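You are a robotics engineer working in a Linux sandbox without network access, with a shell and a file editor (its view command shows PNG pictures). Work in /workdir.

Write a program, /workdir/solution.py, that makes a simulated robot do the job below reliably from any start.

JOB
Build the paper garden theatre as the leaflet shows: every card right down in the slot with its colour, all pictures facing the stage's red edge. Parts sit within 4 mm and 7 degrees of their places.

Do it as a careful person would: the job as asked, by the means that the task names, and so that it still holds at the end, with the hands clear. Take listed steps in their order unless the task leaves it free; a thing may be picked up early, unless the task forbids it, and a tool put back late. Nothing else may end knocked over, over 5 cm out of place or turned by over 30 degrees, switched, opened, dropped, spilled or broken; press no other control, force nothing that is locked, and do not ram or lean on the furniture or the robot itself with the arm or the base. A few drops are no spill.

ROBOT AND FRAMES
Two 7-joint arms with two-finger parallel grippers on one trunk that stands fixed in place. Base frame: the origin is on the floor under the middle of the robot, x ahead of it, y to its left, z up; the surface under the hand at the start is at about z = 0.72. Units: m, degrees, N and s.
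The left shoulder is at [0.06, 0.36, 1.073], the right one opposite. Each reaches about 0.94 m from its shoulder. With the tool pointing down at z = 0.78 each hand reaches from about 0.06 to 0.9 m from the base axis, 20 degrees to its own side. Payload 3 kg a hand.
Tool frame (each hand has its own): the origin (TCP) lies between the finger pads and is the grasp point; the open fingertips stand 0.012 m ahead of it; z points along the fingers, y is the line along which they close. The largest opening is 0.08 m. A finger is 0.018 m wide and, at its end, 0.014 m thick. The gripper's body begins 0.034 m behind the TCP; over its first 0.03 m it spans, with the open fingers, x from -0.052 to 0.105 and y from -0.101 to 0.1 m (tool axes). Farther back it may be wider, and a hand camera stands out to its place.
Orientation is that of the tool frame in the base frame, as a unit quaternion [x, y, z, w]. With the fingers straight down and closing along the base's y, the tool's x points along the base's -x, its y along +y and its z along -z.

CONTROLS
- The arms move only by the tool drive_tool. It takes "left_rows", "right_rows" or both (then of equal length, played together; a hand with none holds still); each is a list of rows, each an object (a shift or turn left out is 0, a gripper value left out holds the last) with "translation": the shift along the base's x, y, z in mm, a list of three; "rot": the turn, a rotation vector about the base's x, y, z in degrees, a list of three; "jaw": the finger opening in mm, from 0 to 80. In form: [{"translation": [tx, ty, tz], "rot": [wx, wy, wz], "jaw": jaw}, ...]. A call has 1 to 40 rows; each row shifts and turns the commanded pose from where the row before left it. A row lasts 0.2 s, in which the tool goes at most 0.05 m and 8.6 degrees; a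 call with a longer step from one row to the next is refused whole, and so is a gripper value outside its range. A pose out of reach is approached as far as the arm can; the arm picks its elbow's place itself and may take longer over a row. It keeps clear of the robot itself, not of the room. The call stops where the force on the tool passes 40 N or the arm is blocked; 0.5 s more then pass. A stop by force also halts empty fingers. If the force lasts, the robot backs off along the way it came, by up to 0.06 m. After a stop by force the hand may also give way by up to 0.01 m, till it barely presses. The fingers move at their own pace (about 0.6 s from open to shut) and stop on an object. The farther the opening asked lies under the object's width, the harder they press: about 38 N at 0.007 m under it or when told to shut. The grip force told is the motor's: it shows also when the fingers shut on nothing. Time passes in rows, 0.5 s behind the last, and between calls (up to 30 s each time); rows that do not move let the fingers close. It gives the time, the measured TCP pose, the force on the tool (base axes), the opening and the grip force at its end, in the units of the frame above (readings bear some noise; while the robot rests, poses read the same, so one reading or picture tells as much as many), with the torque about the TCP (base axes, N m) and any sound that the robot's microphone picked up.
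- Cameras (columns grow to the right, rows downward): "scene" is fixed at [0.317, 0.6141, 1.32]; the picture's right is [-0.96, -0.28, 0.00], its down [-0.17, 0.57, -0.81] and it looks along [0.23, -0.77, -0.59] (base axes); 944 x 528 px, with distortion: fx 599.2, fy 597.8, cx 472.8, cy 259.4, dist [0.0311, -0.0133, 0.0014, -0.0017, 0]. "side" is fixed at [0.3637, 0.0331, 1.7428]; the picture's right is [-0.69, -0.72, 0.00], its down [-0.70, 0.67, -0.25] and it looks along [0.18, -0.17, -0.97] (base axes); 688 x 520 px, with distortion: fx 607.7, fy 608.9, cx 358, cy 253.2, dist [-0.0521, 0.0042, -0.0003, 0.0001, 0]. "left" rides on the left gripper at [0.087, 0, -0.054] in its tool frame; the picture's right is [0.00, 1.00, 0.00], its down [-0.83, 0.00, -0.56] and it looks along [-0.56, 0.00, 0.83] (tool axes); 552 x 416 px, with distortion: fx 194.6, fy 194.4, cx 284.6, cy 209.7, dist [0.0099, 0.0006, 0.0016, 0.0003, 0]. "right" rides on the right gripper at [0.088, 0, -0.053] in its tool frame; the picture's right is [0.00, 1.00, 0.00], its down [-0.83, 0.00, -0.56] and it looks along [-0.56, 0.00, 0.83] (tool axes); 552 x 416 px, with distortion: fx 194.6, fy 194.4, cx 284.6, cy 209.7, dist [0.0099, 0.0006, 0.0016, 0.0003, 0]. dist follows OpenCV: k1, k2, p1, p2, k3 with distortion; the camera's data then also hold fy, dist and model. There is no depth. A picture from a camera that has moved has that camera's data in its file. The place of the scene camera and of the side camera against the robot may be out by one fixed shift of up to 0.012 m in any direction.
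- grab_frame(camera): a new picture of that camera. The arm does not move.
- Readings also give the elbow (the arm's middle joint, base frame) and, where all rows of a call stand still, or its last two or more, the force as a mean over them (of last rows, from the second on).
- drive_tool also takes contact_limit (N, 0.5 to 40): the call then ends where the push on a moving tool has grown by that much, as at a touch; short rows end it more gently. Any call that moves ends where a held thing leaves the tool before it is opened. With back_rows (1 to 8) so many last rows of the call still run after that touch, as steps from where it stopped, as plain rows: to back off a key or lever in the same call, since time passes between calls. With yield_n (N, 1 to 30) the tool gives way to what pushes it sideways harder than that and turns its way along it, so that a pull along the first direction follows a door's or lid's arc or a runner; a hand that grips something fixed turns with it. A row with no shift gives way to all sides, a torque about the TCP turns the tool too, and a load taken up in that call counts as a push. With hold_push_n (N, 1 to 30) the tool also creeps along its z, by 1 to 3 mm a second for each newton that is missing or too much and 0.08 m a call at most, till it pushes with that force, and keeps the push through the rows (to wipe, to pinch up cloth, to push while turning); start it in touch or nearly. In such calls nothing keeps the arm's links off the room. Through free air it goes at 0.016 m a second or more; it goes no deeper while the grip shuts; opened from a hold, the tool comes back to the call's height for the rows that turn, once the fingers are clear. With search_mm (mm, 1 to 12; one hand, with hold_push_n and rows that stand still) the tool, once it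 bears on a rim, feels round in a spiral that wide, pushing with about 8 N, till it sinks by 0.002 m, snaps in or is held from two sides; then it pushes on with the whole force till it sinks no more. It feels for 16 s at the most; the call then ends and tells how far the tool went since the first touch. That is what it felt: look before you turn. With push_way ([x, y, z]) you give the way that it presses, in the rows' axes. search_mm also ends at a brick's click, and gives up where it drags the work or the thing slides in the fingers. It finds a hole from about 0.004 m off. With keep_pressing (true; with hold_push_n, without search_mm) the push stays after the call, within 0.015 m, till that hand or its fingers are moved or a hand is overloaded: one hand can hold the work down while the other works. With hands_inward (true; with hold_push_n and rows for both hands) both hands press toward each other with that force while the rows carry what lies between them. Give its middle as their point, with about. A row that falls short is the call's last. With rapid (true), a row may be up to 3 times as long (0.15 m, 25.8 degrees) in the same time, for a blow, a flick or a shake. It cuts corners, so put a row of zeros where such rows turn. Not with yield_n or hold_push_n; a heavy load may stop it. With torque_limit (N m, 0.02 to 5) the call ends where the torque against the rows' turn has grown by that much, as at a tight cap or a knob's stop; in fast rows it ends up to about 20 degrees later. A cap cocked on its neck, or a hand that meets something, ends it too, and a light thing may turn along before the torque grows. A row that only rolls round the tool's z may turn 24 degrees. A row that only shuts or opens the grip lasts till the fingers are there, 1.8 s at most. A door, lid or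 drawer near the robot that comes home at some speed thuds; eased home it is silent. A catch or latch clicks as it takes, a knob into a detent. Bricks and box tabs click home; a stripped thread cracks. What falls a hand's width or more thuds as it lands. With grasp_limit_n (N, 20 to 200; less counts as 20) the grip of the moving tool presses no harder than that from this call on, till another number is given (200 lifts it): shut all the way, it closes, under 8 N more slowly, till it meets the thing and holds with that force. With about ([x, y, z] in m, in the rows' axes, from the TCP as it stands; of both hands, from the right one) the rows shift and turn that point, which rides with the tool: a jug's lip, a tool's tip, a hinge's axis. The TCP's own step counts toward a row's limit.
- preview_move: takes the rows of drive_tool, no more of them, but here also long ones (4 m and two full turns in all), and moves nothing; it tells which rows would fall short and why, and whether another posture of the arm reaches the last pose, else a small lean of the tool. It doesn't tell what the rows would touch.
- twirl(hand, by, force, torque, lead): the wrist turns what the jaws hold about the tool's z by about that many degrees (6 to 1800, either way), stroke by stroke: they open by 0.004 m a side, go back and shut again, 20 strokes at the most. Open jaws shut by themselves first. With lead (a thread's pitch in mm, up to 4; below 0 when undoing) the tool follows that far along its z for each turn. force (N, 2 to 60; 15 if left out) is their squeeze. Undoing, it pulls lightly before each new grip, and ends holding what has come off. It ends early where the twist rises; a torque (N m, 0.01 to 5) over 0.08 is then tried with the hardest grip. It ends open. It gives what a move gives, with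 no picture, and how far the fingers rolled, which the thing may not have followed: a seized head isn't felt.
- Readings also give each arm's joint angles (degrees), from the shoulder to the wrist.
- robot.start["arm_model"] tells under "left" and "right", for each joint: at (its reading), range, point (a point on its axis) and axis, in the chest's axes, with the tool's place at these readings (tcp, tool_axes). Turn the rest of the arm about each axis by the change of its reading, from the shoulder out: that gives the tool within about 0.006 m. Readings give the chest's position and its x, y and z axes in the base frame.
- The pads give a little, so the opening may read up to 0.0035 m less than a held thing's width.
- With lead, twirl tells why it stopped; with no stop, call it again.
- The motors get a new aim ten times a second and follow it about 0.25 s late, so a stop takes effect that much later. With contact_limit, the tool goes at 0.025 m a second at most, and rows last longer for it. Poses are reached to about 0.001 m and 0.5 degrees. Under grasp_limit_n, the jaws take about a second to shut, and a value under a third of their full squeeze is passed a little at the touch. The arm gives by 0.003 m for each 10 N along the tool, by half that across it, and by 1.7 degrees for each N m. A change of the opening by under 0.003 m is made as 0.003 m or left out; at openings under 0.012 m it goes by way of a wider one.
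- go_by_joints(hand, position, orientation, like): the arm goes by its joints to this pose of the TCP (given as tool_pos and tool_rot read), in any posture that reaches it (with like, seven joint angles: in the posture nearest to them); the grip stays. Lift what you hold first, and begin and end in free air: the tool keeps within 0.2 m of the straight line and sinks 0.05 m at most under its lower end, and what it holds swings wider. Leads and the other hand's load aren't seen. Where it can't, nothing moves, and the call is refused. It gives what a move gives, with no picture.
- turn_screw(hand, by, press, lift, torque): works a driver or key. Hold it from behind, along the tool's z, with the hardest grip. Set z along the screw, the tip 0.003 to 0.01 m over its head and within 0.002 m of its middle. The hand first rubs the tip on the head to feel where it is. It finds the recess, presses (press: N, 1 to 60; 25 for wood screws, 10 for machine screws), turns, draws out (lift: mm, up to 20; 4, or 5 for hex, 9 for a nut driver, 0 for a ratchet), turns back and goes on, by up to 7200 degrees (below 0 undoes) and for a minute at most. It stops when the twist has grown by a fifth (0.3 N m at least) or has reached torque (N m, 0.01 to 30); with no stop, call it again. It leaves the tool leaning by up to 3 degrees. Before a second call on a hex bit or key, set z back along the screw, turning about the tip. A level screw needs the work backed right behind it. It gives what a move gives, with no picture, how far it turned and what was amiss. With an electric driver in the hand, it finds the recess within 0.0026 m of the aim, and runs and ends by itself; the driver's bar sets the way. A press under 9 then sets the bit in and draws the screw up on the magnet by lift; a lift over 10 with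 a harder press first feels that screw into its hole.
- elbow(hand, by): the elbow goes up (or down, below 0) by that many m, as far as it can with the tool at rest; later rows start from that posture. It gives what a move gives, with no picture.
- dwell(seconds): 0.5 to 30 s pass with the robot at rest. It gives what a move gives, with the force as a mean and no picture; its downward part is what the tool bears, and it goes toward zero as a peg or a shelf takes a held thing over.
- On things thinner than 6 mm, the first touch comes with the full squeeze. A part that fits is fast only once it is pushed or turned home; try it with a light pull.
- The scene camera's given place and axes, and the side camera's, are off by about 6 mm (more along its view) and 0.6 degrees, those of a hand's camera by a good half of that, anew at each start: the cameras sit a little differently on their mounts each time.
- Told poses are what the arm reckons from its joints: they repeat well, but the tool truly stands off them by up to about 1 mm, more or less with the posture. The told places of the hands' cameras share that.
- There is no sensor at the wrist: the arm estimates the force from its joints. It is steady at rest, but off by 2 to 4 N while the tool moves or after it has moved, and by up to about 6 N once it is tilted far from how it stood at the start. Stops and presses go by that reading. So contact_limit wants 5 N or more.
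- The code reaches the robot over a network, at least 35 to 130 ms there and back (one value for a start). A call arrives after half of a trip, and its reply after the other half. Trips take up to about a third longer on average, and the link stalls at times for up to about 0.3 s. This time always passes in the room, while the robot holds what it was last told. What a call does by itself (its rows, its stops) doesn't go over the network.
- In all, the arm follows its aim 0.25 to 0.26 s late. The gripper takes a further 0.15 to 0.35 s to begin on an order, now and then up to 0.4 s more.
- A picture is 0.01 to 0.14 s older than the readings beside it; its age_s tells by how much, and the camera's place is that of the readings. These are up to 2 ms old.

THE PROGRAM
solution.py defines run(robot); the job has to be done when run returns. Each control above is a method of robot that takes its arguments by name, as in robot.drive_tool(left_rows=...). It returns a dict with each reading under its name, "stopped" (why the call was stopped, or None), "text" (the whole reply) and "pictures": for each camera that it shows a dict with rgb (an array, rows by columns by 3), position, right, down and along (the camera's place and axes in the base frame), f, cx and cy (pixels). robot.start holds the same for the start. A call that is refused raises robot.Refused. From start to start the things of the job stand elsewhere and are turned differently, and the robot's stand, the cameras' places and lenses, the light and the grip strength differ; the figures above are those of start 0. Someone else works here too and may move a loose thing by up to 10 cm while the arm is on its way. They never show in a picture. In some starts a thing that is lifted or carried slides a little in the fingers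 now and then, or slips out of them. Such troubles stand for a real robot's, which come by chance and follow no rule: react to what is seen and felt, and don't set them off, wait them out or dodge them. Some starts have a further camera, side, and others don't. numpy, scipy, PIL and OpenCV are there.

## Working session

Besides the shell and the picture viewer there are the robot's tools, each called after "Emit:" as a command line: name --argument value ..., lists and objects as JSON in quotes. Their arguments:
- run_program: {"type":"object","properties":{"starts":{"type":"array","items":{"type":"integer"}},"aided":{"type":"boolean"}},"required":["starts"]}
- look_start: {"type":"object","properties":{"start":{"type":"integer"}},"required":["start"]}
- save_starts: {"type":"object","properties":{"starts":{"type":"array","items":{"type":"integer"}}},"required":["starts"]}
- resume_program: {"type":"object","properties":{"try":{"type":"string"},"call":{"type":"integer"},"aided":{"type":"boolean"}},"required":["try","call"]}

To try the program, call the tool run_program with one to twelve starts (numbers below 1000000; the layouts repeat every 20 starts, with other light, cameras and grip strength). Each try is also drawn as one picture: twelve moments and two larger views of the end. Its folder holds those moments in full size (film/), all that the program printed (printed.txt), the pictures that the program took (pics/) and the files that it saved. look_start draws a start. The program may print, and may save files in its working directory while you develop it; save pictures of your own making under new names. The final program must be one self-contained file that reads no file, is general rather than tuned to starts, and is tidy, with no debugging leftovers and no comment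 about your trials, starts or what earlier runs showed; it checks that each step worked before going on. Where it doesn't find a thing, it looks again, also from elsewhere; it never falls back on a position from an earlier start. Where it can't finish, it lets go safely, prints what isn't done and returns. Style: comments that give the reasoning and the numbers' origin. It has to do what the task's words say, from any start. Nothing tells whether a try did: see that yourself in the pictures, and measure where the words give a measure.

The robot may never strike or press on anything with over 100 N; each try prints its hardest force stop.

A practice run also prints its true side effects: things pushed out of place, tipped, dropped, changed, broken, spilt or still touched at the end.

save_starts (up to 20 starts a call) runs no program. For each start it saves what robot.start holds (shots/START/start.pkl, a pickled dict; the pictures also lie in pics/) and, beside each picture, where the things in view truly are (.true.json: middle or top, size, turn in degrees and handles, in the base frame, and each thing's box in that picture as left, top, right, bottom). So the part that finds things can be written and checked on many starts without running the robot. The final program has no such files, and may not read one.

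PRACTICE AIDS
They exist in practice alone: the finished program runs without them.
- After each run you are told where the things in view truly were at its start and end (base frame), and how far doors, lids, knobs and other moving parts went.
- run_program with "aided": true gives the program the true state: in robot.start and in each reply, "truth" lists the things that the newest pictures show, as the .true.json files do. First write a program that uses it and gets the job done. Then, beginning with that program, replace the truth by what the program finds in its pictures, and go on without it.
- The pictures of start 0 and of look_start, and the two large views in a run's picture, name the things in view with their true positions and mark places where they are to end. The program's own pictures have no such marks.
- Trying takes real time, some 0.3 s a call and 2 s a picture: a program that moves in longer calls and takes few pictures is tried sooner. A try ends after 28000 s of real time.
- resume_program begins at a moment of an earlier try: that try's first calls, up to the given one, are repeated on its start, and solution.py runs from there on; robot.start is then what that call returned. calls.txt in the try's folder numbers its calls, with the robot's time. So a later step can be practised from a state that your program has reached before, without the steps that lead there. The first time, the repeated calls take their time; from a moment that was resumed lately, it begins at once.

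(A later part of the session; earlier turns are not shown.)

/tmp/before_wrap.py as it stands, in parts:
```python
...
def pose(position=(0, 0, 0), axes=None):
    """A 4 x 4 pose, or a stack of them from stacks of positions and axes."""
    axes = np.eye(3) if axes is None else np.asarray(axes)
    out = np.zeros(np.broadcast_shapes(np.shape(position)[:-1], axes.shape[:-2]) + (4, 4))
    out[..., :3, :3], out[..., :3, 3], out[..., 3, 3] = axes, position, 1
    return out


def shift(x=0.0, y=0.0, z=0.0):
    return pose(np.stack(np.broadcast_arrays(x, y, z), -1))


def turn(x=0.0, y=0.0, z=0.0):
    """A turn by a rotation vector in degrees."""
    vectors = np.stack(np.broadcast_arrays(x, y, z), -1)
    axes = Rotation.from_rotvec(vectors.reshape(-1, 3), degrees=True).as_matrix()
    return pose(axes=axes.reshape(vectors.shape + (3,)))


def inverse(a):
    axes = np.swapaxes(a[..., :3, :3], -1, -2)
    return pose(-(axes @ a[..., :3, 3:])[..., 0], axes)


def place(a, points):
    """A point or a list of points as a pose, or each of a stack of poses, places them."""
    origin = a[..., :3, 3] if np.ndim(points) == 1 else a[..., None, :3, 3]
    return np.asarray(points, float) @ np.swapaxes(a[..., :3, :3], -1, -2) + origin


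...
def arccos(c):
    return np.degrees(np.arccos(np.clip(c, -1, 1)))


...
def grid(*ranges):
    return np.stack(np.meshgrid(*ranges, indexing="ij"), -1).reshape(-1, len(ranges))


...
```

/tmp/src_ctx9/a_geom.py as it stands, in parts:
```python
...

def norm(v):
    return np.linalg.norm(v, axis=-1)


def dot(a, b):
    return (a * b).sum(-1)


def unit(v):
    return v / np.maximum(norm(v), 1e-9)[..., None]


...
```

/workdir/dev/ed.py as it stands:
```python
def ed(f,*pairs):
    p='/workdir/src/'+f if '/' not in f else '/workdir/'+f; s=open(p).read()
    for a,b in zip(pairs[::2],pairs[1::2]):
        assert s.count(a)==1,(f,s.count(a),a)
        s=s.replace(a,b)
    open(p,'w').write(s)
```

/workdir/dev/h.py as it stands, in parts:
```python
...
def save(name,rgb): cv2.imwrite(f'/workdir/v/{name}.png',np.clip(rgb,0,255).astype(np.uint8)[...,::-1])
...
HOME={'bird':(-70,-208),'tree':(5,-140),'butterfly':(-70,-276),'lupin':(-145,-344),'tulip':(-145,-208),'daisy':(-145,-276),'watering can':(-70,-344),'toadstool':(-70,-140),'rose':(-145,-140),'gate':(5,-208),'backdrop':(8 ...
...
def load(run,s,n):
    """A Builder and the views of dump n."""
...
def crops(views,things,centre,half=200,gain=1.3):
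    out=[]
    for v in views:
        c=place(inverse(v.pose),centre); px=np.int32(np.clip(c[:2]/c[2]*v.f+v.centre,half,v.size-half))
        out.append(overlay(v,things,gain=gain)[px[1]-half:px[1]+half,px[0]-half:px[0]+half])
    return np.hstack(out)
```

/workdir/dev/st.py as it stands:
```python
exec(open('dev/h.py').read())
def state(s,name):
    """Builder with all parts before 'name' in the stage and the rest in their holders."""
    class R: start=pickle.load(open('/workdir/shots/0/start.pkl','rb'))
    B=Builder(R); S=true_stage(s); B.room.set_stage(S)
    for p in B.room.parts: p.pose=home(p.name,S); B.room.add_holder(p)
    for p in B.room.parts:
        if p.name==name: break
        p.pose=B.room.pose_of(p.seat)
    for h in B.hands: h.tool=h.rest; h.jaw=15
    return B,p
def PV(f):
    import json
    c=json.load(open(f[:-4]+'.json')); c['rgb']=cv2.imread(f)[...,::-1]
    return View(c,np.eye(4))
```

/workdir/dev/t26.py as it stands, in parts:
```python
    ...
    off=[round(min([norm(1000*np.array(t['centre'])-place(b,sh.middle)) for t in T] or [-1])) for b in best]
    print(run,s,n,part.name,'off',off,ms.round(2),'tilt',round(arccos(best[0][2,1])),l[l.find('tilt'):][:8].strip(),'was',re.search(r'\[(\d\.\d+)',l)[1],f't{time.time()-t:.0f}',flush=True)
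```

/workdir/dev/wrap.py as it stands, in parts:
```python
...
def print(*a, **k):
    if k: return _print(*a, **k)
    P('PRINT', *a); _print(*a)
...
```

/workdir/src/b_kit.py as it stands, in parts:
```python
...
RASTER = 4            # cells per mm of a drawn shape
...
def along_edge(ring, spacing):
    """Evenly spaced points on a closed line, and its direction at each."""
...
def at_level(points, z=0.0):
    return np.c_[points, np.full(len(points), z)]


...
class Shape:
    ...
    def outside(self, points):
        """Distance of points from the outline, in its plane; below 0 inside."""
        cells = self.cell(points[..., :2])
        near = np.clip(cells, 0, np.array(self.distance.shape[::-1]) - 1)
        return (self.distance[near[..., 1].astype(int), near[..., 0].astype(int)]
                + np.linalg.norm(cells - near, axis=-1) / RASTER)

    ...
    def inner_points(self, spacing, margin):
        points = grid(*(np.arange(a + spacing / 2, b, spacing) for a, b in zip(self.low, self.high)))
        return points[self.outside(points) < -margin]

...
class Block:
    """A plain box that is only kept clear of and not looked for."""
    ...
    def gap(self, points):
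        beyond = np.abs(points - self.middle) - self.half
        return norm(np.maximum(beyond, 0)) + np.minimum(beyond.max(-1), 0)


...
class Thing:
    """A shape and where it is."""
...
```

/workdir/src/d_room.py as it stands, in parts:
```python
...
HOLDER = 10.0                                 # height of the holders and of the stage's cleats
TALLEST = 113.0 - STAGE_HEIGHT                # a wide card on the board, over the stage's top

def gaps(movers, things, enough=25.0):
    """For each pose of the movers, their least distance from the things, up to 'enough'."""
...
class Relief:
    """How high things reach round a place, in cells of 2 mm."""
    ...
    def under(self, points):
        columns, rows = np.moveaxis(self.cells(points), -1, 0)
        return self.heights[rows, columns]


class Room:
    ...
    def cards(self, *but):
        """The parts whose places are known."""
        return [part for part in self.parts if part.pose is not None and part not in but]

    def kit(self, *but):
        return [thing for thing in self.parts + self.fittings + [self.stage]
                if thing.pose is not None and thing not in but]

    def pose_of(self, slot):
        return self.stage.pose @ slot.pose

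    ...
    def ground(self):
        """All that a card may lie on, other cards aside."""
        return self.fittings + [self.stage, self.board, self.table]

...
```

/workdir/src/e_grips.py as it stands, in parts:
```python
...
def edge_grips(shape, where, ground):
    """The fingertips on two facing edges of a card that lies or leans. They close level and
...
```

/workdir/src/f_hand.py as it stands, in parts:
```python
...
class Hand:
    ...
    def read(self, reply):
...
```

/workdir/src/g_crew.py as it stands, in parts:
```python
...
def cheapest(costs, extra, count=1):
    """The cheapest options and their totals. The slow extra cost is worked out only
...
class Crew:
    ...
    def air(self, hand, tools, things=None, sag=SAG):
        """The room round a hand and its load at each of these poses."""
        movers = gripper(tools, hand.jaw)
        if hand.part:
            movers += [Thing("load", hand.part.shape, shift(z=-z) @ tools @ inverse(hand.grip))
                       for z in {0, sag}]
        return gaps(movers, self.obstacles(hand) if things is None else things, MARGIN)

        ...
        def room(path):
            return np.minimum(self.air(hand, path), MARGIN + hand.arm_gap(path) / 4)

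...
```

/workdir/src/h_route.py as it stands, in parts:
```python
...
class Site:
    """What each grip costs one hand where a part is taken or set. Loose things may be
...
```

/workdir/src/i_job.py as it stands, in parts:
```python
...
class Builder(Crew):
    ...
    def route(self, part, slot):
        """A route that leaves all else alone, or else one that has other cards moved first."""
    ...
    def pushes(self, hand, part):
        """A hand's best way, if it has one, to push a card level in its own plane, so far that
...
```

```bash
cd /workdir; cat > dev/t50.py <<'E'
exec(open('dev/st.py').read())
B,p=state(565,'lupin'); sh=p.shape
vs=[PV(f'runs/031_start565/pics/{n}_right.png') for n in (356,402,367,408)]
for yaw in (-82,-90,-98):
    p.pose=shift(659,-223,727.5)@turn(z=yaw)@pose(-sh.middle)
    if yaw==-98: save('a',crops(vs,[p]+B.room.fittings[:0]+[B.room.stage],np.array([659,-223,727.5]),gain=1.2))
    B.room.fittings[0]=Thing('c',Block(-25,5,-86,-80,-17,-7),B.room.stage.pose)
    g=edge_grips(sh,p.pose,Relief(B.room.ground(),p.pose[:3,3]))
    things=B.room.kit(p)+B.room.furniture
    s=Site(B.hands[0],p,p.pose,g,things)
    print(yaw)
    for i in range(0,len(g.costs),2):
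        T=p.pose@g.poses[i]
        print(' ',round(g.widths[i]),T[:3,3].round(),'yaw',round(np.degrees(np.arctan2(T[1,1],T[0,1]))),'tilt',round(arccos(-T[2,2])),'cost',round(g.costs[i],1),s.costs[i:i+2].round(1),[(t.name,round(a,1)) for t in things for a in [s.air(np.array([i]),[t])[0]] if a<2])
E
python3 dev/t50.py | cut -c1-190 | head -60
```

```text
-82
  64 [ 659. -226.  738.] yaw 180 tilt 0 cost 4.2 [0.  0.7] [('toadstool', np.float64(1.5))]
  64 [ 659. -223.  738.] yaw 180 tilt 0 cost 3.9 [0.  0.7] [('toadstool', np.float64(1.8))]
  64 [ 659. -216.  740.] yaw 180 tilt 60 cost 5.3 [1.5 inf] [('bird', np.float64(-27.2)), ('tree', np.float64(-22.8)), ('butterfly', np.float64(-32.0)), ('yellow arch', np.float64(-31.5)), (
  64 [ 659. -221.  741.] yaw 180 tilt 40 cost 4.8 [ 1. inf] [('bird', np.float64(-3.5)), ('tree', np.float64(-5.8)), ('butterfly', np.float64(-17.3)), ('stage', np.float64(-6.4))]
  64 [ 659. -226.  740.] yaw 180 tilt 20 cost 4.3 [0.5 inf] [('butterfly', np.float64(-7.3))]
  64 [ 659. -220.  738.] yaw 180 tilt 0 cost 3.8 [0.  0.8] []
  64 [ 659. -216.  740.] yaw 180 tilt 20 cost 4.3 [0.5 0.7] [('toadstool', np.float64(-5.4)), ('gate', np.float64(-22.3))]
  64 [ 659. -222.  741.] yaw 180 tilt 40 cost 4.7 [1. 1.] [('toadstool', np.float64(-15.9)), ('gate', np.float64(-27.3)), ('holder', np.float64(-23.7)), ('board', np.float64(-2.4)), ('table'
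  64 [ 659. -227.  740.] yaw 180 tilt 60 cost 5.3 [1.5 1.5] [('toadstool', np.float64(-18.3)), ('gate', np.float64(-27.3)), ('holder', np.float64(-3.4)), ('holder', np.float64(-3.5)), ('hold
  64 [ 659. -218.  738.] yaw 180 tilt 0 cost 4.1 [0.  0.8] []
  63 [ 660. -226.  738.] yaw -170 tilt 0 cost 3.1 [0.  0.4] [('toadstool', np.float64(1.6))]
  63 [ 658. -218.  740.] yaw -170 tilt 60 cost 4.4 [1.5 inf] [('bird', np.float64(-32.8)), ('tree', np.float64(-24.7)), ('butterfly', np.float64(-32.8)), ('green arch', np.float64(-14.3)), (
  63 [ 659. -223.  741.] yaw -170 tilt 40 cost 3.8 [ 1. inf] [('bird', np.float64(-8.7)), ('butterfly', np.float64(-17.3)), ('stage', np.float64(-6.4))]
  63 [ 660. -229.  740.] yaw -170 tilt 20 cost 3.4 [0.5 inf] [('butterfly', np.float64(-7.3))]
  63 [ 659. -224.  738.] yaw -170 tilt 0 cost 2.8 [0.  0.4] [('toadstool', np.float64(1.6))]
  63 [ 660. -229.  740.] yaw -170 tilt 60 cost 4.4 [1.5 1.5] [('toadstool', np.float64(-5.2)), ('gate', np.float64(-23.9)), ('sign', np.float64(-3.2)), ('holder', np.float64(-2.6)), ('holder
  63 [ 659. -221.  738.] yaw -170 tilt 0 cost 3.1 [0.  0.4] [('toadstool', np.float64(1.6))]
-90
  63 [ 659. -226.  738.] yaw 180 tilt 0 cost 3.1 [0.  0.7] [('toadstool', np.float64(1.5))]
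  63 [ 659. -217.  740.] yaw 180 tilt 60 cost 4.3 [1.5 inf] [('bird', np.float64(-26.2)), ('tree', np.float64(-22.0)), ('butterfly', np.float64(-32.0)), ('yellow arch', np.float64(-30.7)), (
  63 [ 659. -222.  741.] yaw 180 tilt 40 cost 3.8 [ 1. inf] [('bird', np.float64(-2.3)), ('tree', np.float64(-5.6)), ('butterfly', np.float64(-17.8)), ('stage', np.float64(-6.4))]
  63 [ 659. -228.  740.] yaw 180 tilt 20 cost 3.3 [0.5 inf] [('butterfly', np.float64(-5.8))]
  63 [ 659. -223.  738.] yaw 180 tilt 0 cost 2.8 [0.  0.7] [('toadstool', np.float64(1.8))]
  63 [ 659. -218.  740.] yaw 180 tilt 20 cost 3.3 [0.5 0.7] [('toadstool', np.float64(-6.8)), ('gate', np.float64(-22.8))]
  63 [ 659. -223.  741.] yaw 180 tilt 40 cost 3.8 [1. 1.] [('toadstool', np.float64(-15.9)), ('gate', np.float64(-27.7)), ('holder', np.float64(-22.7)), ('board', np.float64(-2.4)), ('table'
  63 [ 659. -229.  740.] yaw 180 tilt 60 cost 4.3 [1.5 1.5] [('toadstool', np.float64(-16.9)), ('gate', np.float64(-27.7)), ('holder', np.float64(-2.1)), ('holder', np.float64(-2.1)), ('hold
  63 [ 659. -221.  738.] yaw 180 tilt 0 cost 3.0 [0.  0.7] []
-98
  63 [ 658. -226.  738.] yaw 170 tilt 0 cost 3.3 [ 0. inf] []
  63 [ 660. -216.  740.] yaw 170 tilt 60 cost 4.5 [1.5 inf] [('bird', np.float64(-28.8)), ('tree', np.float64(-34.4)), ('butterfly', np.float64(-32.1)), ('backdrop', np.float64(-21.3)), ('ye
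  63 [ 659. -221.  741.] yaw 170 tilt 40 cost 3.9 [ 1. inf] [('bird', np.float64(-3.1)), ('tree', np.float64(-2.0)), ('butterfly', np.float64(-27.7)), ('stage', np.float64(-6.4))]
  63 [ 658. -227.  740.] yaw 170 tilt 20 cost 3.5 [0.5 inf] [('butterfly', np.float64(-5.2))]
  63 [ 659. -223.  738.] yaw 170 tilt 0 cost 2.9 [ 0. inf] []
  63 [ 658. -227.  740.] yaw 170 tilt 60 cost 4.5 [1.5 1.5] [('toadstool', np.float64(-27.1)), ('gate', np.float64(-15.1)), ('holder', np.float64(-2.6)), ('holder', np.float64(-2.0)), ('hold
  63 [ 660. -216.  740.] yaw 170 tilt 60 cost 4.5 [1.5 inf] [('bird', np.float64(-28.8)), ('tree', np.float64(-34.4)), ('butterfly', np.float64(-32.1)), ('backdrop', np.float64(-21.3)), ('ye
  63 [ 659. -221.  741.] yaw 170 tilt 40 cost 3.9 [ 1. inf] [('bird', np.float64(-3.1)), ('tree', np.float64(-2.0)), ('butterfly', np.float64(-27.7)), ('stage', np.float64(-6.4))]
  63 [ 658. -227.  740.] yaw 170 tilt 20 cost 3.5 [0.5 inf] [('butterfly', np.float64(-5.2))]
  63 [ 659. -221.  738.] yaw 170 tilt 0 cost 2.9 [ 0. inf] []
  63 [ 658. -227.  740.] yaw 170 tilt 60 cost 4.5 [1.5 1.5] [('toadstool', np.float64(-27.1)), ('gate', np.float64(-15.1)), ('holder', np.float64(-2.6)), ('holder', np.float64(-2.0)), ('hold
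  64 [ 659. -229.  738.] yaw 180 tilt 0 cost 4.2 [0.  0.7] [('toadstool', np.float64(1.5))]
  64 [ 659. -219.  740.] yaw 180 tilt 60 cost 5.4 [1.5 inf] [('bird', np.float64(-27.6)), ('tree', np.float64(-21.2)), ('butterfly', np.float64(-31.2)), ('yellow arch', np.float64(-29.9)), (
  64 [ 659. -224.  741.] yaw 180 tilt 40 cost 4.8 [ 1. inf] [('bird', np.float64(-1.1)), ('tree', np.float64(-4.3)), ('butterfly', np.float64(-17.4)), ('stage', np.float64(-6.4))]
  64 [ 659. -229.  740.] yaw 180 tilt 20 cost 4.4 [0.5 inf] [('butterfly', np.float64(-4.3))]
  64 [ 659. -226.  738.] yaw 180 tilt 0 cost 3.9 [0.  0.7] [('toadstool', np.float64(1.5))]
  64 [ 659. -220.  740.] yaw 180 tilt 20 cost 4.4 [0.5 0.7] [('toadstool', np.float64(-6.8)), ('gate', np.float64(-23.9))]
  64 [ 659. -225.  741.] yaw 180 tilt 40 cost 4.8 [1. 1.] [('toadstool', np.float64(-14.9)), ('gate', np.float64(-27.4)), ('holder', np.float64(-21.7)), ('board', np.float64(-2.4)), ('table'
  64 [ 659. -230.  740.] yaw 180 tilt 60 cost 5.4 [1.5 1.5] [('toadstool', np.float64(-15.5)), ('gate', np.float64(-27.4)), ('holder', np.float64(-0.7)), ('holder', np.float64(-0.7)), ('hold
  64 [ 659. -219.  740.] yaw 180 tilt 60 cost 5.3 [1.5 inf] [('bird', np.float64(-27.6)), ('tree', np.float64(-21.2)), ('butterfly', np.float64(-31.2)), ('yellow arch', np.float64(-29.9)), (
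  64 [ 659. -224.  741.] yaw 180 tilt 40 cost 4.7 [ 1. inf] [('bird', np.float64(-1.1)), ('tree', np.float64(-4.3)), ('butterfly', np.float64(-17.4)), ('stage', np.float64(-6.4))]
  64 [ 659. -229.  740.] yaw 180 tilt 20 cost 4.3 [0.5 inf] [('butterfly', np.float64(-4.3))]
  64 [ 659. -224.  738.] yaw 180 tilt 0 cost 3.7 [0.  0.7] [('toadstool', np.float64(1.6))]
  64 [ 659. -220.  740.] yaw 180 tilt 20 cost 4.2 [0.5 0.7] [('toadstool', np.float64(-6.8)), ('gate', np.float64(-23.9))]
  64 [ 659. -225.  741.] yaw 180 tilt 40 cost 4.7 [1. 1.] [('toadstool', np.float64(-14.9)), ('gate', np.float64(-27.4)), ('holder', np.float64(-21.7)), ('board', np.float64(-2.4)), ('table'
  64 [ 659. -230.  740.] yaw 180 tilt 60 cost 5.3 [1.5 1.5] [('toadstool', np.float64(-15.5)), ('gate', np.float64(-27.4)), ('holder', np.float64(-0.7)), ('holder', np.float64(-0.7)), ('hold
  64 [ 659. -221.  738.] yaw 180 tilt 0 cost 4.0 [0.  0.7] []
```

View /workdir/v/a.png

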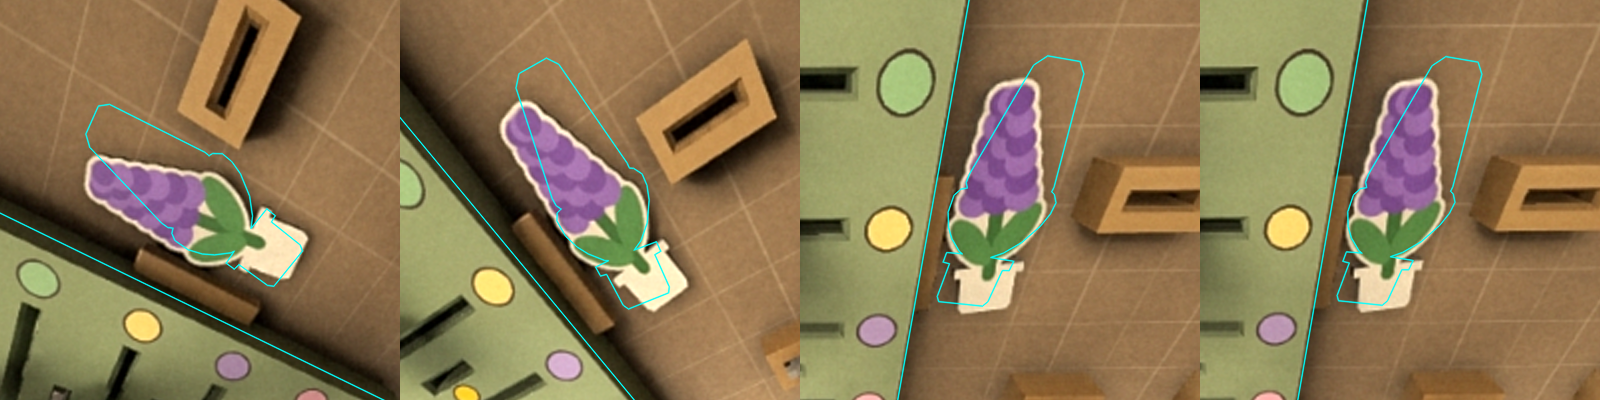

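```bash
cd /workdir; cat >> dev/st.py <<'E'
from scipy.optimize import linprog
TRUE_CLEATS=[]
def settle(B,p,xy,yaw,up):
    """Rest a card on the ground (no other cards): lowest middle over tilts; None if it touches a card."""
    sh=p.shape; things=B.room.ground()
    if TRUE_CLEATS: things=[t for t in things if t.name!='cleats']+[Thing('c',b,B.room.stage.pose) for b in TRUE_CLEATS]
    rel=Relief(things,np.r_[xy,0])
    pts=np.vstack([along_edge(sh.rings[0],1.5)[0],sh.inner_points(2,0)])
    com=np.r_[sh.inner_points(1,0).mean(0),0]
    tx,ty=grid(np.arange(-40,41,2.),np.arange(-40,41,2.)).T
    P=shift(*xy)@turn(x=tx,y=ty)@turn(z=yaw)@turn(y=0 if up else 180)@pose(-com)
    q=place(P,at_level(pts,-1.5 if up else 1.5))
    z=(rel.under(q)-q[...,2]).max(1)
    i=z.argmin(); W=shift(z=z[i])@P[i]
    if gaps([Thing('c',sh,W[None])],B.room.cards(p))[0]<0: return None
    return W
def sample(seed):
    d=np.random.default_rng(seed)
    names=list(HOME)[:10]; name=names[d.integers(10)]; s=int(d.integers(20))
    B,p=state(s,name); a=p.pose[:2,3]; b=B.room.pose_of(p.seat)[:2,3]
    while True:
        xy=a+(b-a)*np.clip(d.uniform(-0.2,1.2),0,1)+d.normal(0,25,2)
        W=settle(B,p,xy,d.uniform(0,360),d.integers(2))
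        if W is not None: p.pose=W; return B,p,s
E
cat > dev/t51.py <<'E'
exec(open('dev/st.py').read())
for seed in range(int(sys.argv[1]),int(sys.argv[2]),2):
    B,p,s=sample(seed); t=time.time()
    m=place(inverse(B.room.stage.pose)@p.pose,p.shape.middle)
    try: r=B.route(p,p.seat); out=f'OK {len(r.holds)} {[b.name for b in r.blockers]}'
    except Trouble as e:
        g=edge_grips(p.shape,p.pose,Relief(B.room.ground(),p.pose[:3,3])); res=[]
        for things in (B.room.kit(p)+B.room.furniture,B.room.ground()+B.room.furniture):
            n=0
            for h in B.hands:
                if len(g.costs):
                    st=Site(h,p,p.pose,g,things); n+=len(cheapest(g.costs+st.costs,st.crowding)[0])
            res.append(n)
        out=f'NONE pick {res} push {sum(len(B.pushes(h,p)) for h in B.hands)}'
    print(seed,s,p.name,m.round(),'tilt',round(arccos(abs(p.pose[2,2]))),out,f't{time.time()-t:.0f}',flush=True)
E
export OMP_NUM_THREADS=1 OPENBLAS_NUM_THREADS=1; (timeout 560 python3 dev/t51.py 0 200 > /tmp/a0.txt & timeout 560 python3 dev/t51.py 1 200 > /tmp/a1.txt; wait); cat /tmp/a0.txt /tmp/a1.txt | wc -l; grep -h NONE /tmp/a[01].txt; grep -h "OK . \['" /tmp/a[01].txt | wc -l
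```

```text
51
8 6 toadstool [-114.   35.   -6.] tilt 26 NONE pick [0, 0] push 1 t44
22 7 toadstool [-102. -139.  -16.] tilt 0 NONE pick [1, 2] push 0 t57
32 3 rose [-33. -92.  -3.] tilt 24 NONE pick [1, 1] push 1 t22
34 0 bird [109.  -3. -16.] tilt 0 NONE pick [1, 1] push 0 t23
29 1 gate [ -23. -108.  -10.] tilt 16 NONE pick [0, 0] push 1 t32
9
```

```bash
cd /workdir; cat > dev/t52.py <<'E'
exec(open('dev/h.py').read())
d='runs/030_start367/'
print([os.path.basename(f) for f in sorted(glob.glob(d+'m*.pkl'))[:8]])
B,views,part,D=load(30,367,int(os.path.basename([f for f in sorted(glob.glob(d+'m*.pkl')) if 'cal' in f][0])[1:4]))
S=B.room.stage.pose
out=[]
for v in views[:7]:
    x,y=np.meshgrid(np.arange(110,-130,-0.5),np.arange(110,-110,-0.5),indexing='ij')
    c=place(inverse(v.pose)@S,np.c_[x.ravel(),y.ravel(),np.full(x.size,-7.)])
    px=(c[:,:2]/c[:,2:]*v.f+v.centre).astype(np.float32).reshape(x.shape+(2,))
    im=cv2.remap(v.rgb,px[...,0],px[...,1],cv2.INTER_LINEAR)
    for k in range(0,480,20): im[k,:6]=255
    for k in range(0,440,20): im[:6,k]=255
    out.append(im)
out=out[:6]
save('a',np.vstack([np.hstack(out[:3]),np.hstack(out[3:6])])*1.2)
E
python3 dev/t52.py
```

```text
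['m001_calib.pkl', 'm002_calib.pkl', 'm003_standing.pkl', 'm004_standing.pkl', 'm005_standing.pkl', 'm006_standing.pkl', 'm007_measure.pkl', 'm008_measure.pkl']
```

View /workdir/v/a.png

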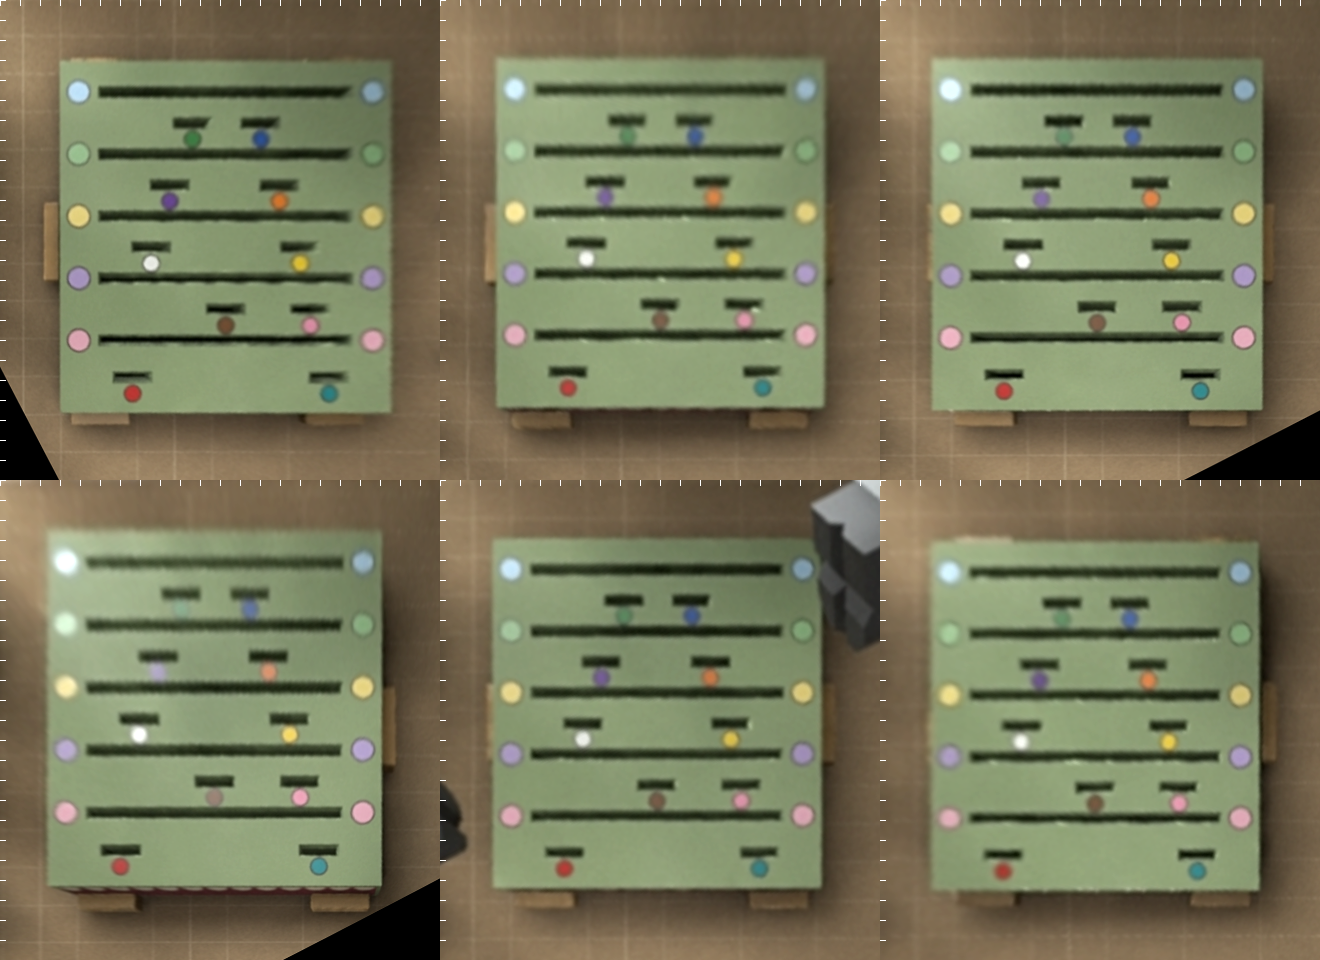

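```bash
cd /workdir; cp -r src /tmp/src_ctx10; sed -n 1,150p src/c_vision.py; grep -n "fittings" src/*.py dev/wrap.py
```

```text
# ---------------------------------------------------------------------------
# Seeing: known shapes are matched to the edges and colours of pictures
# ---------------------------------------------------------------------------

ZOOM = 2     # pictures are straightened at twice their size, for sub-pixel edges
COARSE = 4   # what hides what is kept for every fourth of those pixels


class Layer:
    """Two values for each pixel, packed into small integers since many views are kept."""

    def __init__(self, values, limit, kind=np.uint8, shrink=1):
        self.zero, self.shrink = np.iinfo(kind).max // 2, shrink
        self.scale = np.float32(limit / self.zero)
        values = cv2.resize(values, None, fx=1 / shrink, fy=1 / shrink, interpolation=cv2.INTER_AREA)
        self.packed = (np.clip(values, -limit, limit) / self.scale + (self.zero + 0.5)).astype(kind)

    def unpack(self, packed):
        return (packed.astype(np.float32) - self.zero) * self.scale

    def at(self, pixels):
        return self.unpack(cv2.remap(self.packed, (pixels + 0.5) / self.shrink - 0.5, None,
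                                     cv2.INTER_LINEAR, borderMode=cv2.BORDER_REPLICATE))


class View:
    """One picture from a hand's camera."""

    def __init__(self, picture, tool):
        self.tool, self.fixed = tool, []   # fixed: the hands, as they stood in the way
        axes = np.stack([picture[k] for k in ("right", "down", "along")], 1)
        # The camera's told axes are finer than the tool's, but its told place has
        # an error that doesn't turn with the hand: hang it on the tool's place.
        self.anchor = pose(tool[:3, 3], Rotation.from_matrix(axes).as_matrix())
        self.told_mount = shift(*place(inverse(self.anchor), 1000 * np.array(picture["position"])))
        self.pose = self.anchor @ self.told_mount
        self.white = np.zeros(2, np.float32)
        f, cx, cy = (picture[k] for k in ("f", "cx", "cy"))
        self.f, self.centre = ZOOM * f, np.float32([ZOOM * cx, ZOOM * cy])
        self.size = ZOOM * np.array(picture["rgb"].shape[1::-1])
        lens = np.array([[f, 0, cx], [0, picture.get("fy", f), cy], [0, 0, 1]])
        ideal = np.array([[self.f, 0, ZOOM * cx], [0, self.f, ZOOM * cy], [0, 0, 1]])
        maps = cv2.initUndistortRectifyMap(lens, np.array(picture.get("dist", np.zeros(5)), float),
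                                           None, ideal, self.size.tolist(), cv2.CV_32FC1)
        rgb = cv2.remap(np.ascontiguousarray(picture["rgb"]), *maps, cv2.INTER_CUBIC,
                        borderMode=cv2.BORDER_REPLICATE)
        smooth = cv2.GaussianBlur(rgb.astype(np.float32), (0, 0), 1.0)
        colours = chroma(smooth)
        self.chroma = Layer(colours, 1.8, shrink=ZOOM)
        # Gradients of logarithms are the same in sun and shade; colour counts for
        # more than brightness, since shadows have little of it.
        layers = np.dstack([np.log(smooth + 12).mean(-1), 1.5 * colours])
        gx, gy = (cv2.Sobel(layers, -1, *way, scale=ZOOM / 8) for way in ((1, 0), (0, 1)))
        xx, xy, yy = (gx * gx).sum(-1), (gx * gy).sum(-1), (gy * gy).sum(-1)
        strength = np.dstack([xx - yy, 2 * xy])
        self.strength = Layer(strength, 1.5, np.uint16)
        # Edge direction as a doubled angle, of length 1 for any clear edge; 0.045
        # per pixel is about three times the cameras' grain.
        self.ways = {0: Layer(strength / (xx + yy + 0.045 ** 2)[..., None], 1.0)}
        self.depth = self.kept = None

    def edge_ways(self, blur):
        if blur not in self.ways:
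            ways = cv2.GaussianBlur(self.ways[0].unpack(self.ways[0].packed), (0, 0), blur)
            self.ways[blur] = Layer(ways * np.float32(np.hypot(1, blur / 3)), 1.8,
                                    shrink=ZOOM if blur > 1 else 1)
        return self.ways[blur]

    def without(self, things, blanks=(), doubt=0.0):
        """The same view without the edges of these things and without all of the blank ones,
        so that only what is new counts. An edge that runs there is missed by the share 'doubt'."""
        kept = cv2.resize(np.uint8(copy.copy(self).cover(blanks).depth > 9999), self.size.tolist())
        for thing in things:
            for wire in thing.shape.wires:
                points = place(inverse(self.pose) @ thing.pose, wire)
                if points[:, 2].min() > 25:
                    cv2.polylines(kept, [np.int32(points[:, :2] / points[:, 2:] * self.f + self.centre)],
                                  True, 0, 3 * ZOOM)
        view = copy.copy(self)
        view.ways = {0: Layer(self.ways[0].unpack(self.ways[0].packed) * kept[..., None], 1.0)}
        view.kept = Layer(np.maximum(np.float32(kept), doubt), 1.0, shrink=COARSE)
        return view

    def cover(self, things):
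        """Note how far each ray gets before one of these things stops it."""
        pixels = grid(*(np.arange(COARSE / 2, n, COARSE) for n in self.size[::-1]))[:, ::-1]
        rays = np.c_[(pixels - self.centre) / self.f, np.ones(len(pixels))].astype(np.float32)
        lengths = np.linalg.norm(rays, axis=1)
        depth = np.full(len(rays), 1e4, np.float32)
        for thing in things:
            shape, own = thing.shape, inverse(thing.pose) @ self.pose
            eye, middle = own[:3, 3], place(inverse(own), shape.middle)
            tangent = np.sqrt(max(middle @ middle - shape.radius ** 2, 0))
            near = np.flatnonzero((rays @ middle > tangent * lengths) | (tangent == 0))
            ways = rays[near] @ own[:3, :3].T + 1e-9
            ends = np.stack([(np.r_[corner, z] - eye) / ways
                             for corner, z in zip((shape.low, shape.high), shape.faces)])
            first, last = np.maximum(ends.min(0).max(1), 1), ends.max(0).min(1)
            near, ways, first, last = (a[first < last] for a in (near, ways, first, last))
            for share in (0.02, 0.35, 0.65, 0.98):
                at = first + share * (last - first)
                hit = shape.outside(eye + ways * at[:, None]) < 0.5
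                depth[near[hit]] = np.minimum(depth[near[hit]], at[hit])
        depth = depth.reshape(self.size[1] // COARSE, -1)
        self.depth = np.pad(cv2.erode(depth, np.ones((2, 2), np.uint8))[2:-2, 2:-2], 2)
        return self

    def project(self, points):
        """Pixels of points in the camera's frame, and which of them nothing hides."""
        pixels = (points[..., :2] * (self.f / np.maximum(points[..., 2:], 1)) + self.centre)
        pixels = np.clip(pixels, -9, 9999).astype(np.float32)
        limit = cv2.remap(self.depth, pixels / COARSE - 0.5, None, cv2.INTER_NEAREST)
        return pixels, (points[..., 2] < limit + 4) & (points[..., 2] > 25)


def likeness(seen, colour):
    """1 for the same colour, 0 for another. Strong colours fade most in glare."""
    spread = 0.17 + 0.22 * np.linalg.norm(colour, axis=-1)
    return np.exp(-((seen - colour) ** 2).sum(-1) / (2 * spread ** 2))


def rate(shape, poses, views, blur=0):
    """For each pose: how well edges agree, how well colours do, and the share that shows.

    Edges give 0 for chance and near 1 for a clean outline. Colours count against
    the grounds: the stage's green, and the wood of board, holders and table.
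    """
    points, ways, printed, walls = shape.edges["coarse" if blur else "fine"]
    points, ways, walls, spots = (np.float32(a.T) for a in (points, ways, walls, shape.spots))
    sums = np.zeros((6, len(poses)), np.float32)
    for view, start in itertools.product(views, range(0, len(poses), 2000)):
        own = np.float32(inverse(view.pose) @ poses[start:start + 2000])
        middle = own[:, :3, :3] @ np.float32(shape.middle) + own[:, :3, 3]
        inside = np.flatnonzero(np.abs(middle[:, :2]).max(1) < 1.5 * middle[:, 2])
        if not len(inside):
            continue
        own, rows = own[inside], start + inside
        front = (own[:, :3, 2] * middle[inside]).sum(1) < 0
        face = own[:, :3, 3] + own[:, :3, 2] * np.float32(np.where(front, *shape.faces[::-1]))[:, None]
        # Behind a wall that is turned to the camera, the far face's rim is the outline.
        eye = -(face[:, None] @ own[:, :3, :2])[:, 0]
        behind = (eye @ walls > (points * walls).sum(0)) * np.float32(np.where(front, -CARD, CARD))[:, None]
        at = (own[:, :3, :2] @ points + face[..., None]
              + own[:, :3, 2:3] * behind[:, None]).transpose(0, 2, 1)
        way = own[:, :3, :2] @ ways
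        pixels, shows = view.project(at)
        far = np.maximum(at[..., 2], 25)
        dx, dy = ((way[:, i] - at[..., i] / far * way[:, 2]) / far for i in (0, 1))
src/d_room.py:68:        self.fittings = [Thing("cleats", Block(-103, 83, -88, 88, floor, floor + HOLDER), np.eye(4))]
src/d_room.py:81:            change, moved = where, self.fittings + self.furniture
src/d_room.py:83:            change, moved = where @ inverse(self.stage.pose), self.fittings + [self.board] + self.parts
src/d_room.py:93:        self.fittings += [Thing("holder", Block(*span, -8, 8), part.pose) for span in spans]
src/d_room.py:106:        return [thing for thing in self.parts + self.fittings + [self.stage]
src/d_room.py:134:        return self.fittings + [self.stage, self.board, self.table]
dev/wrap.py:43:        parts={p.name: p.pose for p in self.room.parts}, homes={p.name: p.holder and tuple(p.holder) for p in self.room.parts}, holders=[(np.r_[f.shape.low, f.shape.high], f.pose) for f in self.room.fittings[1:]], truth=G['truth'], **more), open(f"m{G['n']:03d}_{tag}.pkl", 'wb'))
```

```bash
cd /workdir; cat dev/ed.py; python3 - <<'E'
exec(open('dev/ed.py').read())
ed('src/d_room.py','''        self.fittings = [Thing("cleats", Block(-103, 83, -88, 88, floor, floor + HOLDER), np.eye(4))]
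''','''        self.fittings = [Thing("cleat", Block(*span, floor, floor + HOLDER), np.eye(4)) for span in CLEATS]
''','''TALLEST = ''','''CLEATS = ([(x, x + 8, y, y + 30) for x in (-103, 75) for y in (-75, 45)]   # they hold the stage
          + [(-30, 10, y, y + 8) for y in (-88, 80)])
TALLEST = ''')
ed('dev/wrap.py','fittings[1:]','fittings[6:]')
E
sed -n 1,14p src/d_room.py
cat > dev/t53.py <<'E'
exec(open('dev/st.py').read())
import cProfile,pstats
pr=cProfile.Profile(); pr.enable()
B,p,s=sample(32)
try: B.route(p,p.seat)
except Trouble: pass
B,p,s=sample(4)
B.route(p,p.seat)
pr.disable(); pstats.Stats(pr).sort_stats('cumtime').print_stats(22)
E
OMP_NUM_THREADS=1 python3 dev/t53.py | cut -c1-130 | tail -28
```

```text
def ed(f,*pairs):
    p='/workdir/src/'+f if '/' not in f else '/workdir/'+f; s=open(p).read()
    for a,b in zip(pairs[::2],pairs[1::2]):
        assert s.count(a)==1,(f,s.count(a),a)
        s=s.replace(a,b)
    open(p,'w').write(s)


# ---------------------------------------------------------------------------
# What stands where, and how much room there is
# ---------------------------------------------------------------------------

BOARD_X, BOARD_Y = (-200, 128), (-388, 400)   # the board under the kit, in the stage's frame
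HOLDER = 10.0                                 # height of the holders and of the stage's cleats
CLEATS = ([(x, x + 8, y, y + 30) for x in (-103, 75) for y in (-75, 45)]   # they hold the stage
          + [(-30, 10, y, y + 8) for y in (-88, 80)])
TALLEST = 113.0 - STAGE_HEIGHT                # a wide card on the board, over the stage's top


def gaps(movers, things, enough=25.0):
   Ordered by: cumulative time
   List reduced from 337 to 22 due to restriction <22>

   ncalls  tottime  percall  cumtime  percall filename:lineno(function)
        2    0.002    0.001   58.020   29.010 /workdir/src/i_job.py:23(route)
        4    0.001    0.000   57.655   14.414 /workdir/src/h_route.py:74(__init__)
      105    0.010    0.000   57.145    0.544 /workdir/src/g_crew.py:16(cheapest)
      657    1.121    0.002   57.049    0.087 /workdir/src/d_room.py:14(gaps)
        4    0.001    0.000   48.645   12.161 /workdir/src/h_route.py:153(handed_over)
       92    0.001    0.000   48.220    0.524 /workdir/src/h_route.py:120(varied)
       57    0.003    0.000   38.737    0.680 /workdir/src/h_route.py:138(onward)
      268    0.002    0.000   38.291    0.143 /workdir/src/h_route.py:145(extra)
    67240    7.051    0.000   33.465    0.000 /workdir/src/b_kit.py:199(gap)
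      268    0.017    0.000   29.894    0.112 /workdir/src/h_route.py:131(sharing)
   276833   29.576    0.000   29.576    0.000 {method 'reduce' of 'numpy.ufunc' objects}
      368    0.002    0.000   26.882    0.073 /workdir/src/h_route.py:56(air)
      299    0.006    0.000   26.881    0.090 /workdir/src/h_route.py:59(crowding)
    69378    0.038    0.000   18.014    0.000 {method 'max' of 'numpy.ndarray' objects}
    42408    0.608    0.000   11.338    0.000 /workdir/src/b_kit.py:134(gap)
    42650    2.035    0.000   10.796    0.000 /workdir/src/b_kit.py:127(outside)
   155425    8.394    0.000    8.673    0.000 /workdir/src/a_geom.py:40(place)
        4    0.000    0.000    8.607    2.152 /workdir/src/h_route.py:110(direct)
       20    0.000    0.000    8.604    0.430 /workdir/src/h_route.py:116(<lambda>)
    68644    0.074    0.000    8.554    0.000 /workdir/src/a_geom.py:57(norm)
```

```bash
cd /workdir; python3 - <<'E'
exec(open('dev/ed.py').read())
ed('src/a_geom.py','''def norm(v):
    return np.linalg.norm(v, axis=-1)


def dot(a, b):
    return (a * b).sum(-1)
''','''def dot(a, b):
    return np.einsum("...i,...i", a, b)


def norm(v):
    return np.sqrt(dot(v, v))
''')
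ed('src/b_kit.py','''        return (self.distance[near[..., 1].astype(int), near[..., 0].astype(int)]
                + np.linalg.norm(cells - near, axis=-1) / RASTER)''','''        return self.distance[near[..., 1].astype(int), near[..., 0].astype(int)] + norm(cells - near) / RASTER''',
'''        return norm(np.maximum(beyond, 0)) + np.minimum(beyond.max(-1), 0)''',
'''        x, y, z = np.moveaxis(beyond, -1, 0)
        return norm(np.maximum(beyond, 0)) + np.minimum(np.maximum(np.maximum(x, y), z), 0)''')
E
grep -n "norm(\|dot(" src/*.py | grep -v "def " | cut -c1-150 | wc -l; OMP_NUM_THREADS=1 python3 dev/t53.py | cut -c1-130 | tail -28
```

```text
35
   Ordered by: cumulative time
   List reduced from 340 to 22 due to restriction <22>

   ncalls  tottime  percall  cumtime  percall filename:lineno(function)
        2    0.000    0.000   31.981   15.990 /workdir/src/i_job.py:23(route)
        4    0.000    0.000   31.723    7.931 /workdir/src/h_route.py:74(__init__)
      105    0.008    0.000   31.372    0.299 /workdir/src/g_crew.py:16(cheapest)
      657    0.908    0.001   31.226    0.048 /workdir/src/d_room.py:14(gaps)
        4    0.000    0.000   26.876    6.719 /workdir/src/h_route.py:153(handed_over)
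       92    0.001    0.000   26.482    0.288 /workdir/src/h_route.py:120(varied)
       57    0.003    0.000   21.279    0.373 /workdir/src/h_route.py:138(onward)
      268    0.002    0.000   20.866    0.078 /workdir/src/h_route.py:145(extra)
      268    0.015    0.000   16.207    0.060 /workdir/src/h_route.py:131(sharing)
      368    0.002    0.000   14.815    0.040 /workdir/src/h_route.py:56(air)
      299    0.005    0.000   14.812    0.050 /workdir/src/h_route.py:59(crowding)
    67240    7.652    0.000   11.589    0.000 /workdir/src/b_kit.py:198(gap)
    42408    0.545    0.000    8.274    0.000 /workdir/src/b_kit.py:133(gap)
   155425    8.007    0.000    8.252    0.000 /workdir/src/a_geom.py:40(place)
    42650    1.801    0.000    7.775    0.000 /workdir/src/b_kit.py:127(outside)
   111294    0.965    0.000    5.072    0.000 /workdir/src/a_geom.py:61(norm)
        4    0.000    0.000    4.583    1.146 /workdir/src/h_route.py:110(direct)
       20    0.000    0.000    4.580    0.229 /workdir/src/h_route.py:116(<lambda>)
   111770    0.164    0.000    4.126    0.000 /workdir/src/a_geom.py:57(dot)
   111770    3.867    0.000    3.867    0.000 {built-in method numpy._core._multiarray_umath.c_einsum}
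    43154    2.350    0.000    2.355    0.000 /workdir/src/b_kit.py:115(cell)
```

```bash
cd /workdir; cat > dev/t54.py <<'E'
exec(open('dev/st.py').read())
d=np.random.default_rng(int(sys.argv[1]))
for name in list(HOME)[:10][int(sys.argv[1])::2]:
    out=[]
    for yaw in range(0,360,45):
        s=int(d.integers(20)); B,p=state(s,name)
        p.pose=B.room.stage.pose@shift(-150,0,-15.5)@turn(z=yaw+d.uniform(-10,10))@turn(y=180*d.integers(2))@pose(-p.shape.middle)
        try: r=B.route(p,p.seat); out.append(f'{len(r.holds)}{"b"*len(r.blockers)}w{r.holds[0].width:.0f}')
        except Trouble: out.append(f'NONE{s}')
    print(name,out,flush=True)
E
export OMP_NUM_THREADS=1 OPENBLAS_NUM_THREADS=1; (timeout 560 python3 dev/t54.py 0 > /tmp/a0.txt & timeout 560 python3 dev/t54.py 1 > /tmp/a1.txt; wait); cat /tmp/a0.txt /tmp/a1.txt
```

```text
bird ['2w20', '2w23', '2w20', '2w16', '2w20', '2w20', '2w16', '2w16']
butterfly ['2w27', '2w20', '2w16', '2w16', '2w26', '2w16', '2w16', '2w16']
tulip ['2w27', '2w16', '2w16', '2w16', '2w27', '2w16', '2w16', '2w16']
watering can ['2w20', '2w16', '2w16', '3w26', 'NONE17', '2w20', '3w30', '2w20']
rose ['2w26', '2w28', '2w27', '3w27', '2w27', '2w28', '2w16', '2w27']
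tree ['3w28', '3w28', '2w16', '2w20', '2w20', '2w20', '2w18', '3w28']
lupin ['2w26', '2w16', '2w26', '2w28', '2w28', '2w16', '2w16', '2w16']
daisy ['2w27', '2w27', '2w28', '2w27', '2w28', '2w27', '2w16', '2w16']
toadstool ['2w20', '2w16', '2w20', '2w20', '2w20', '2w20', '2w16', '2w16']
gate ['2w32', '3w32', '3w32', '3w32', '3w32', '2bbw32', '2w32', '2w32']
```

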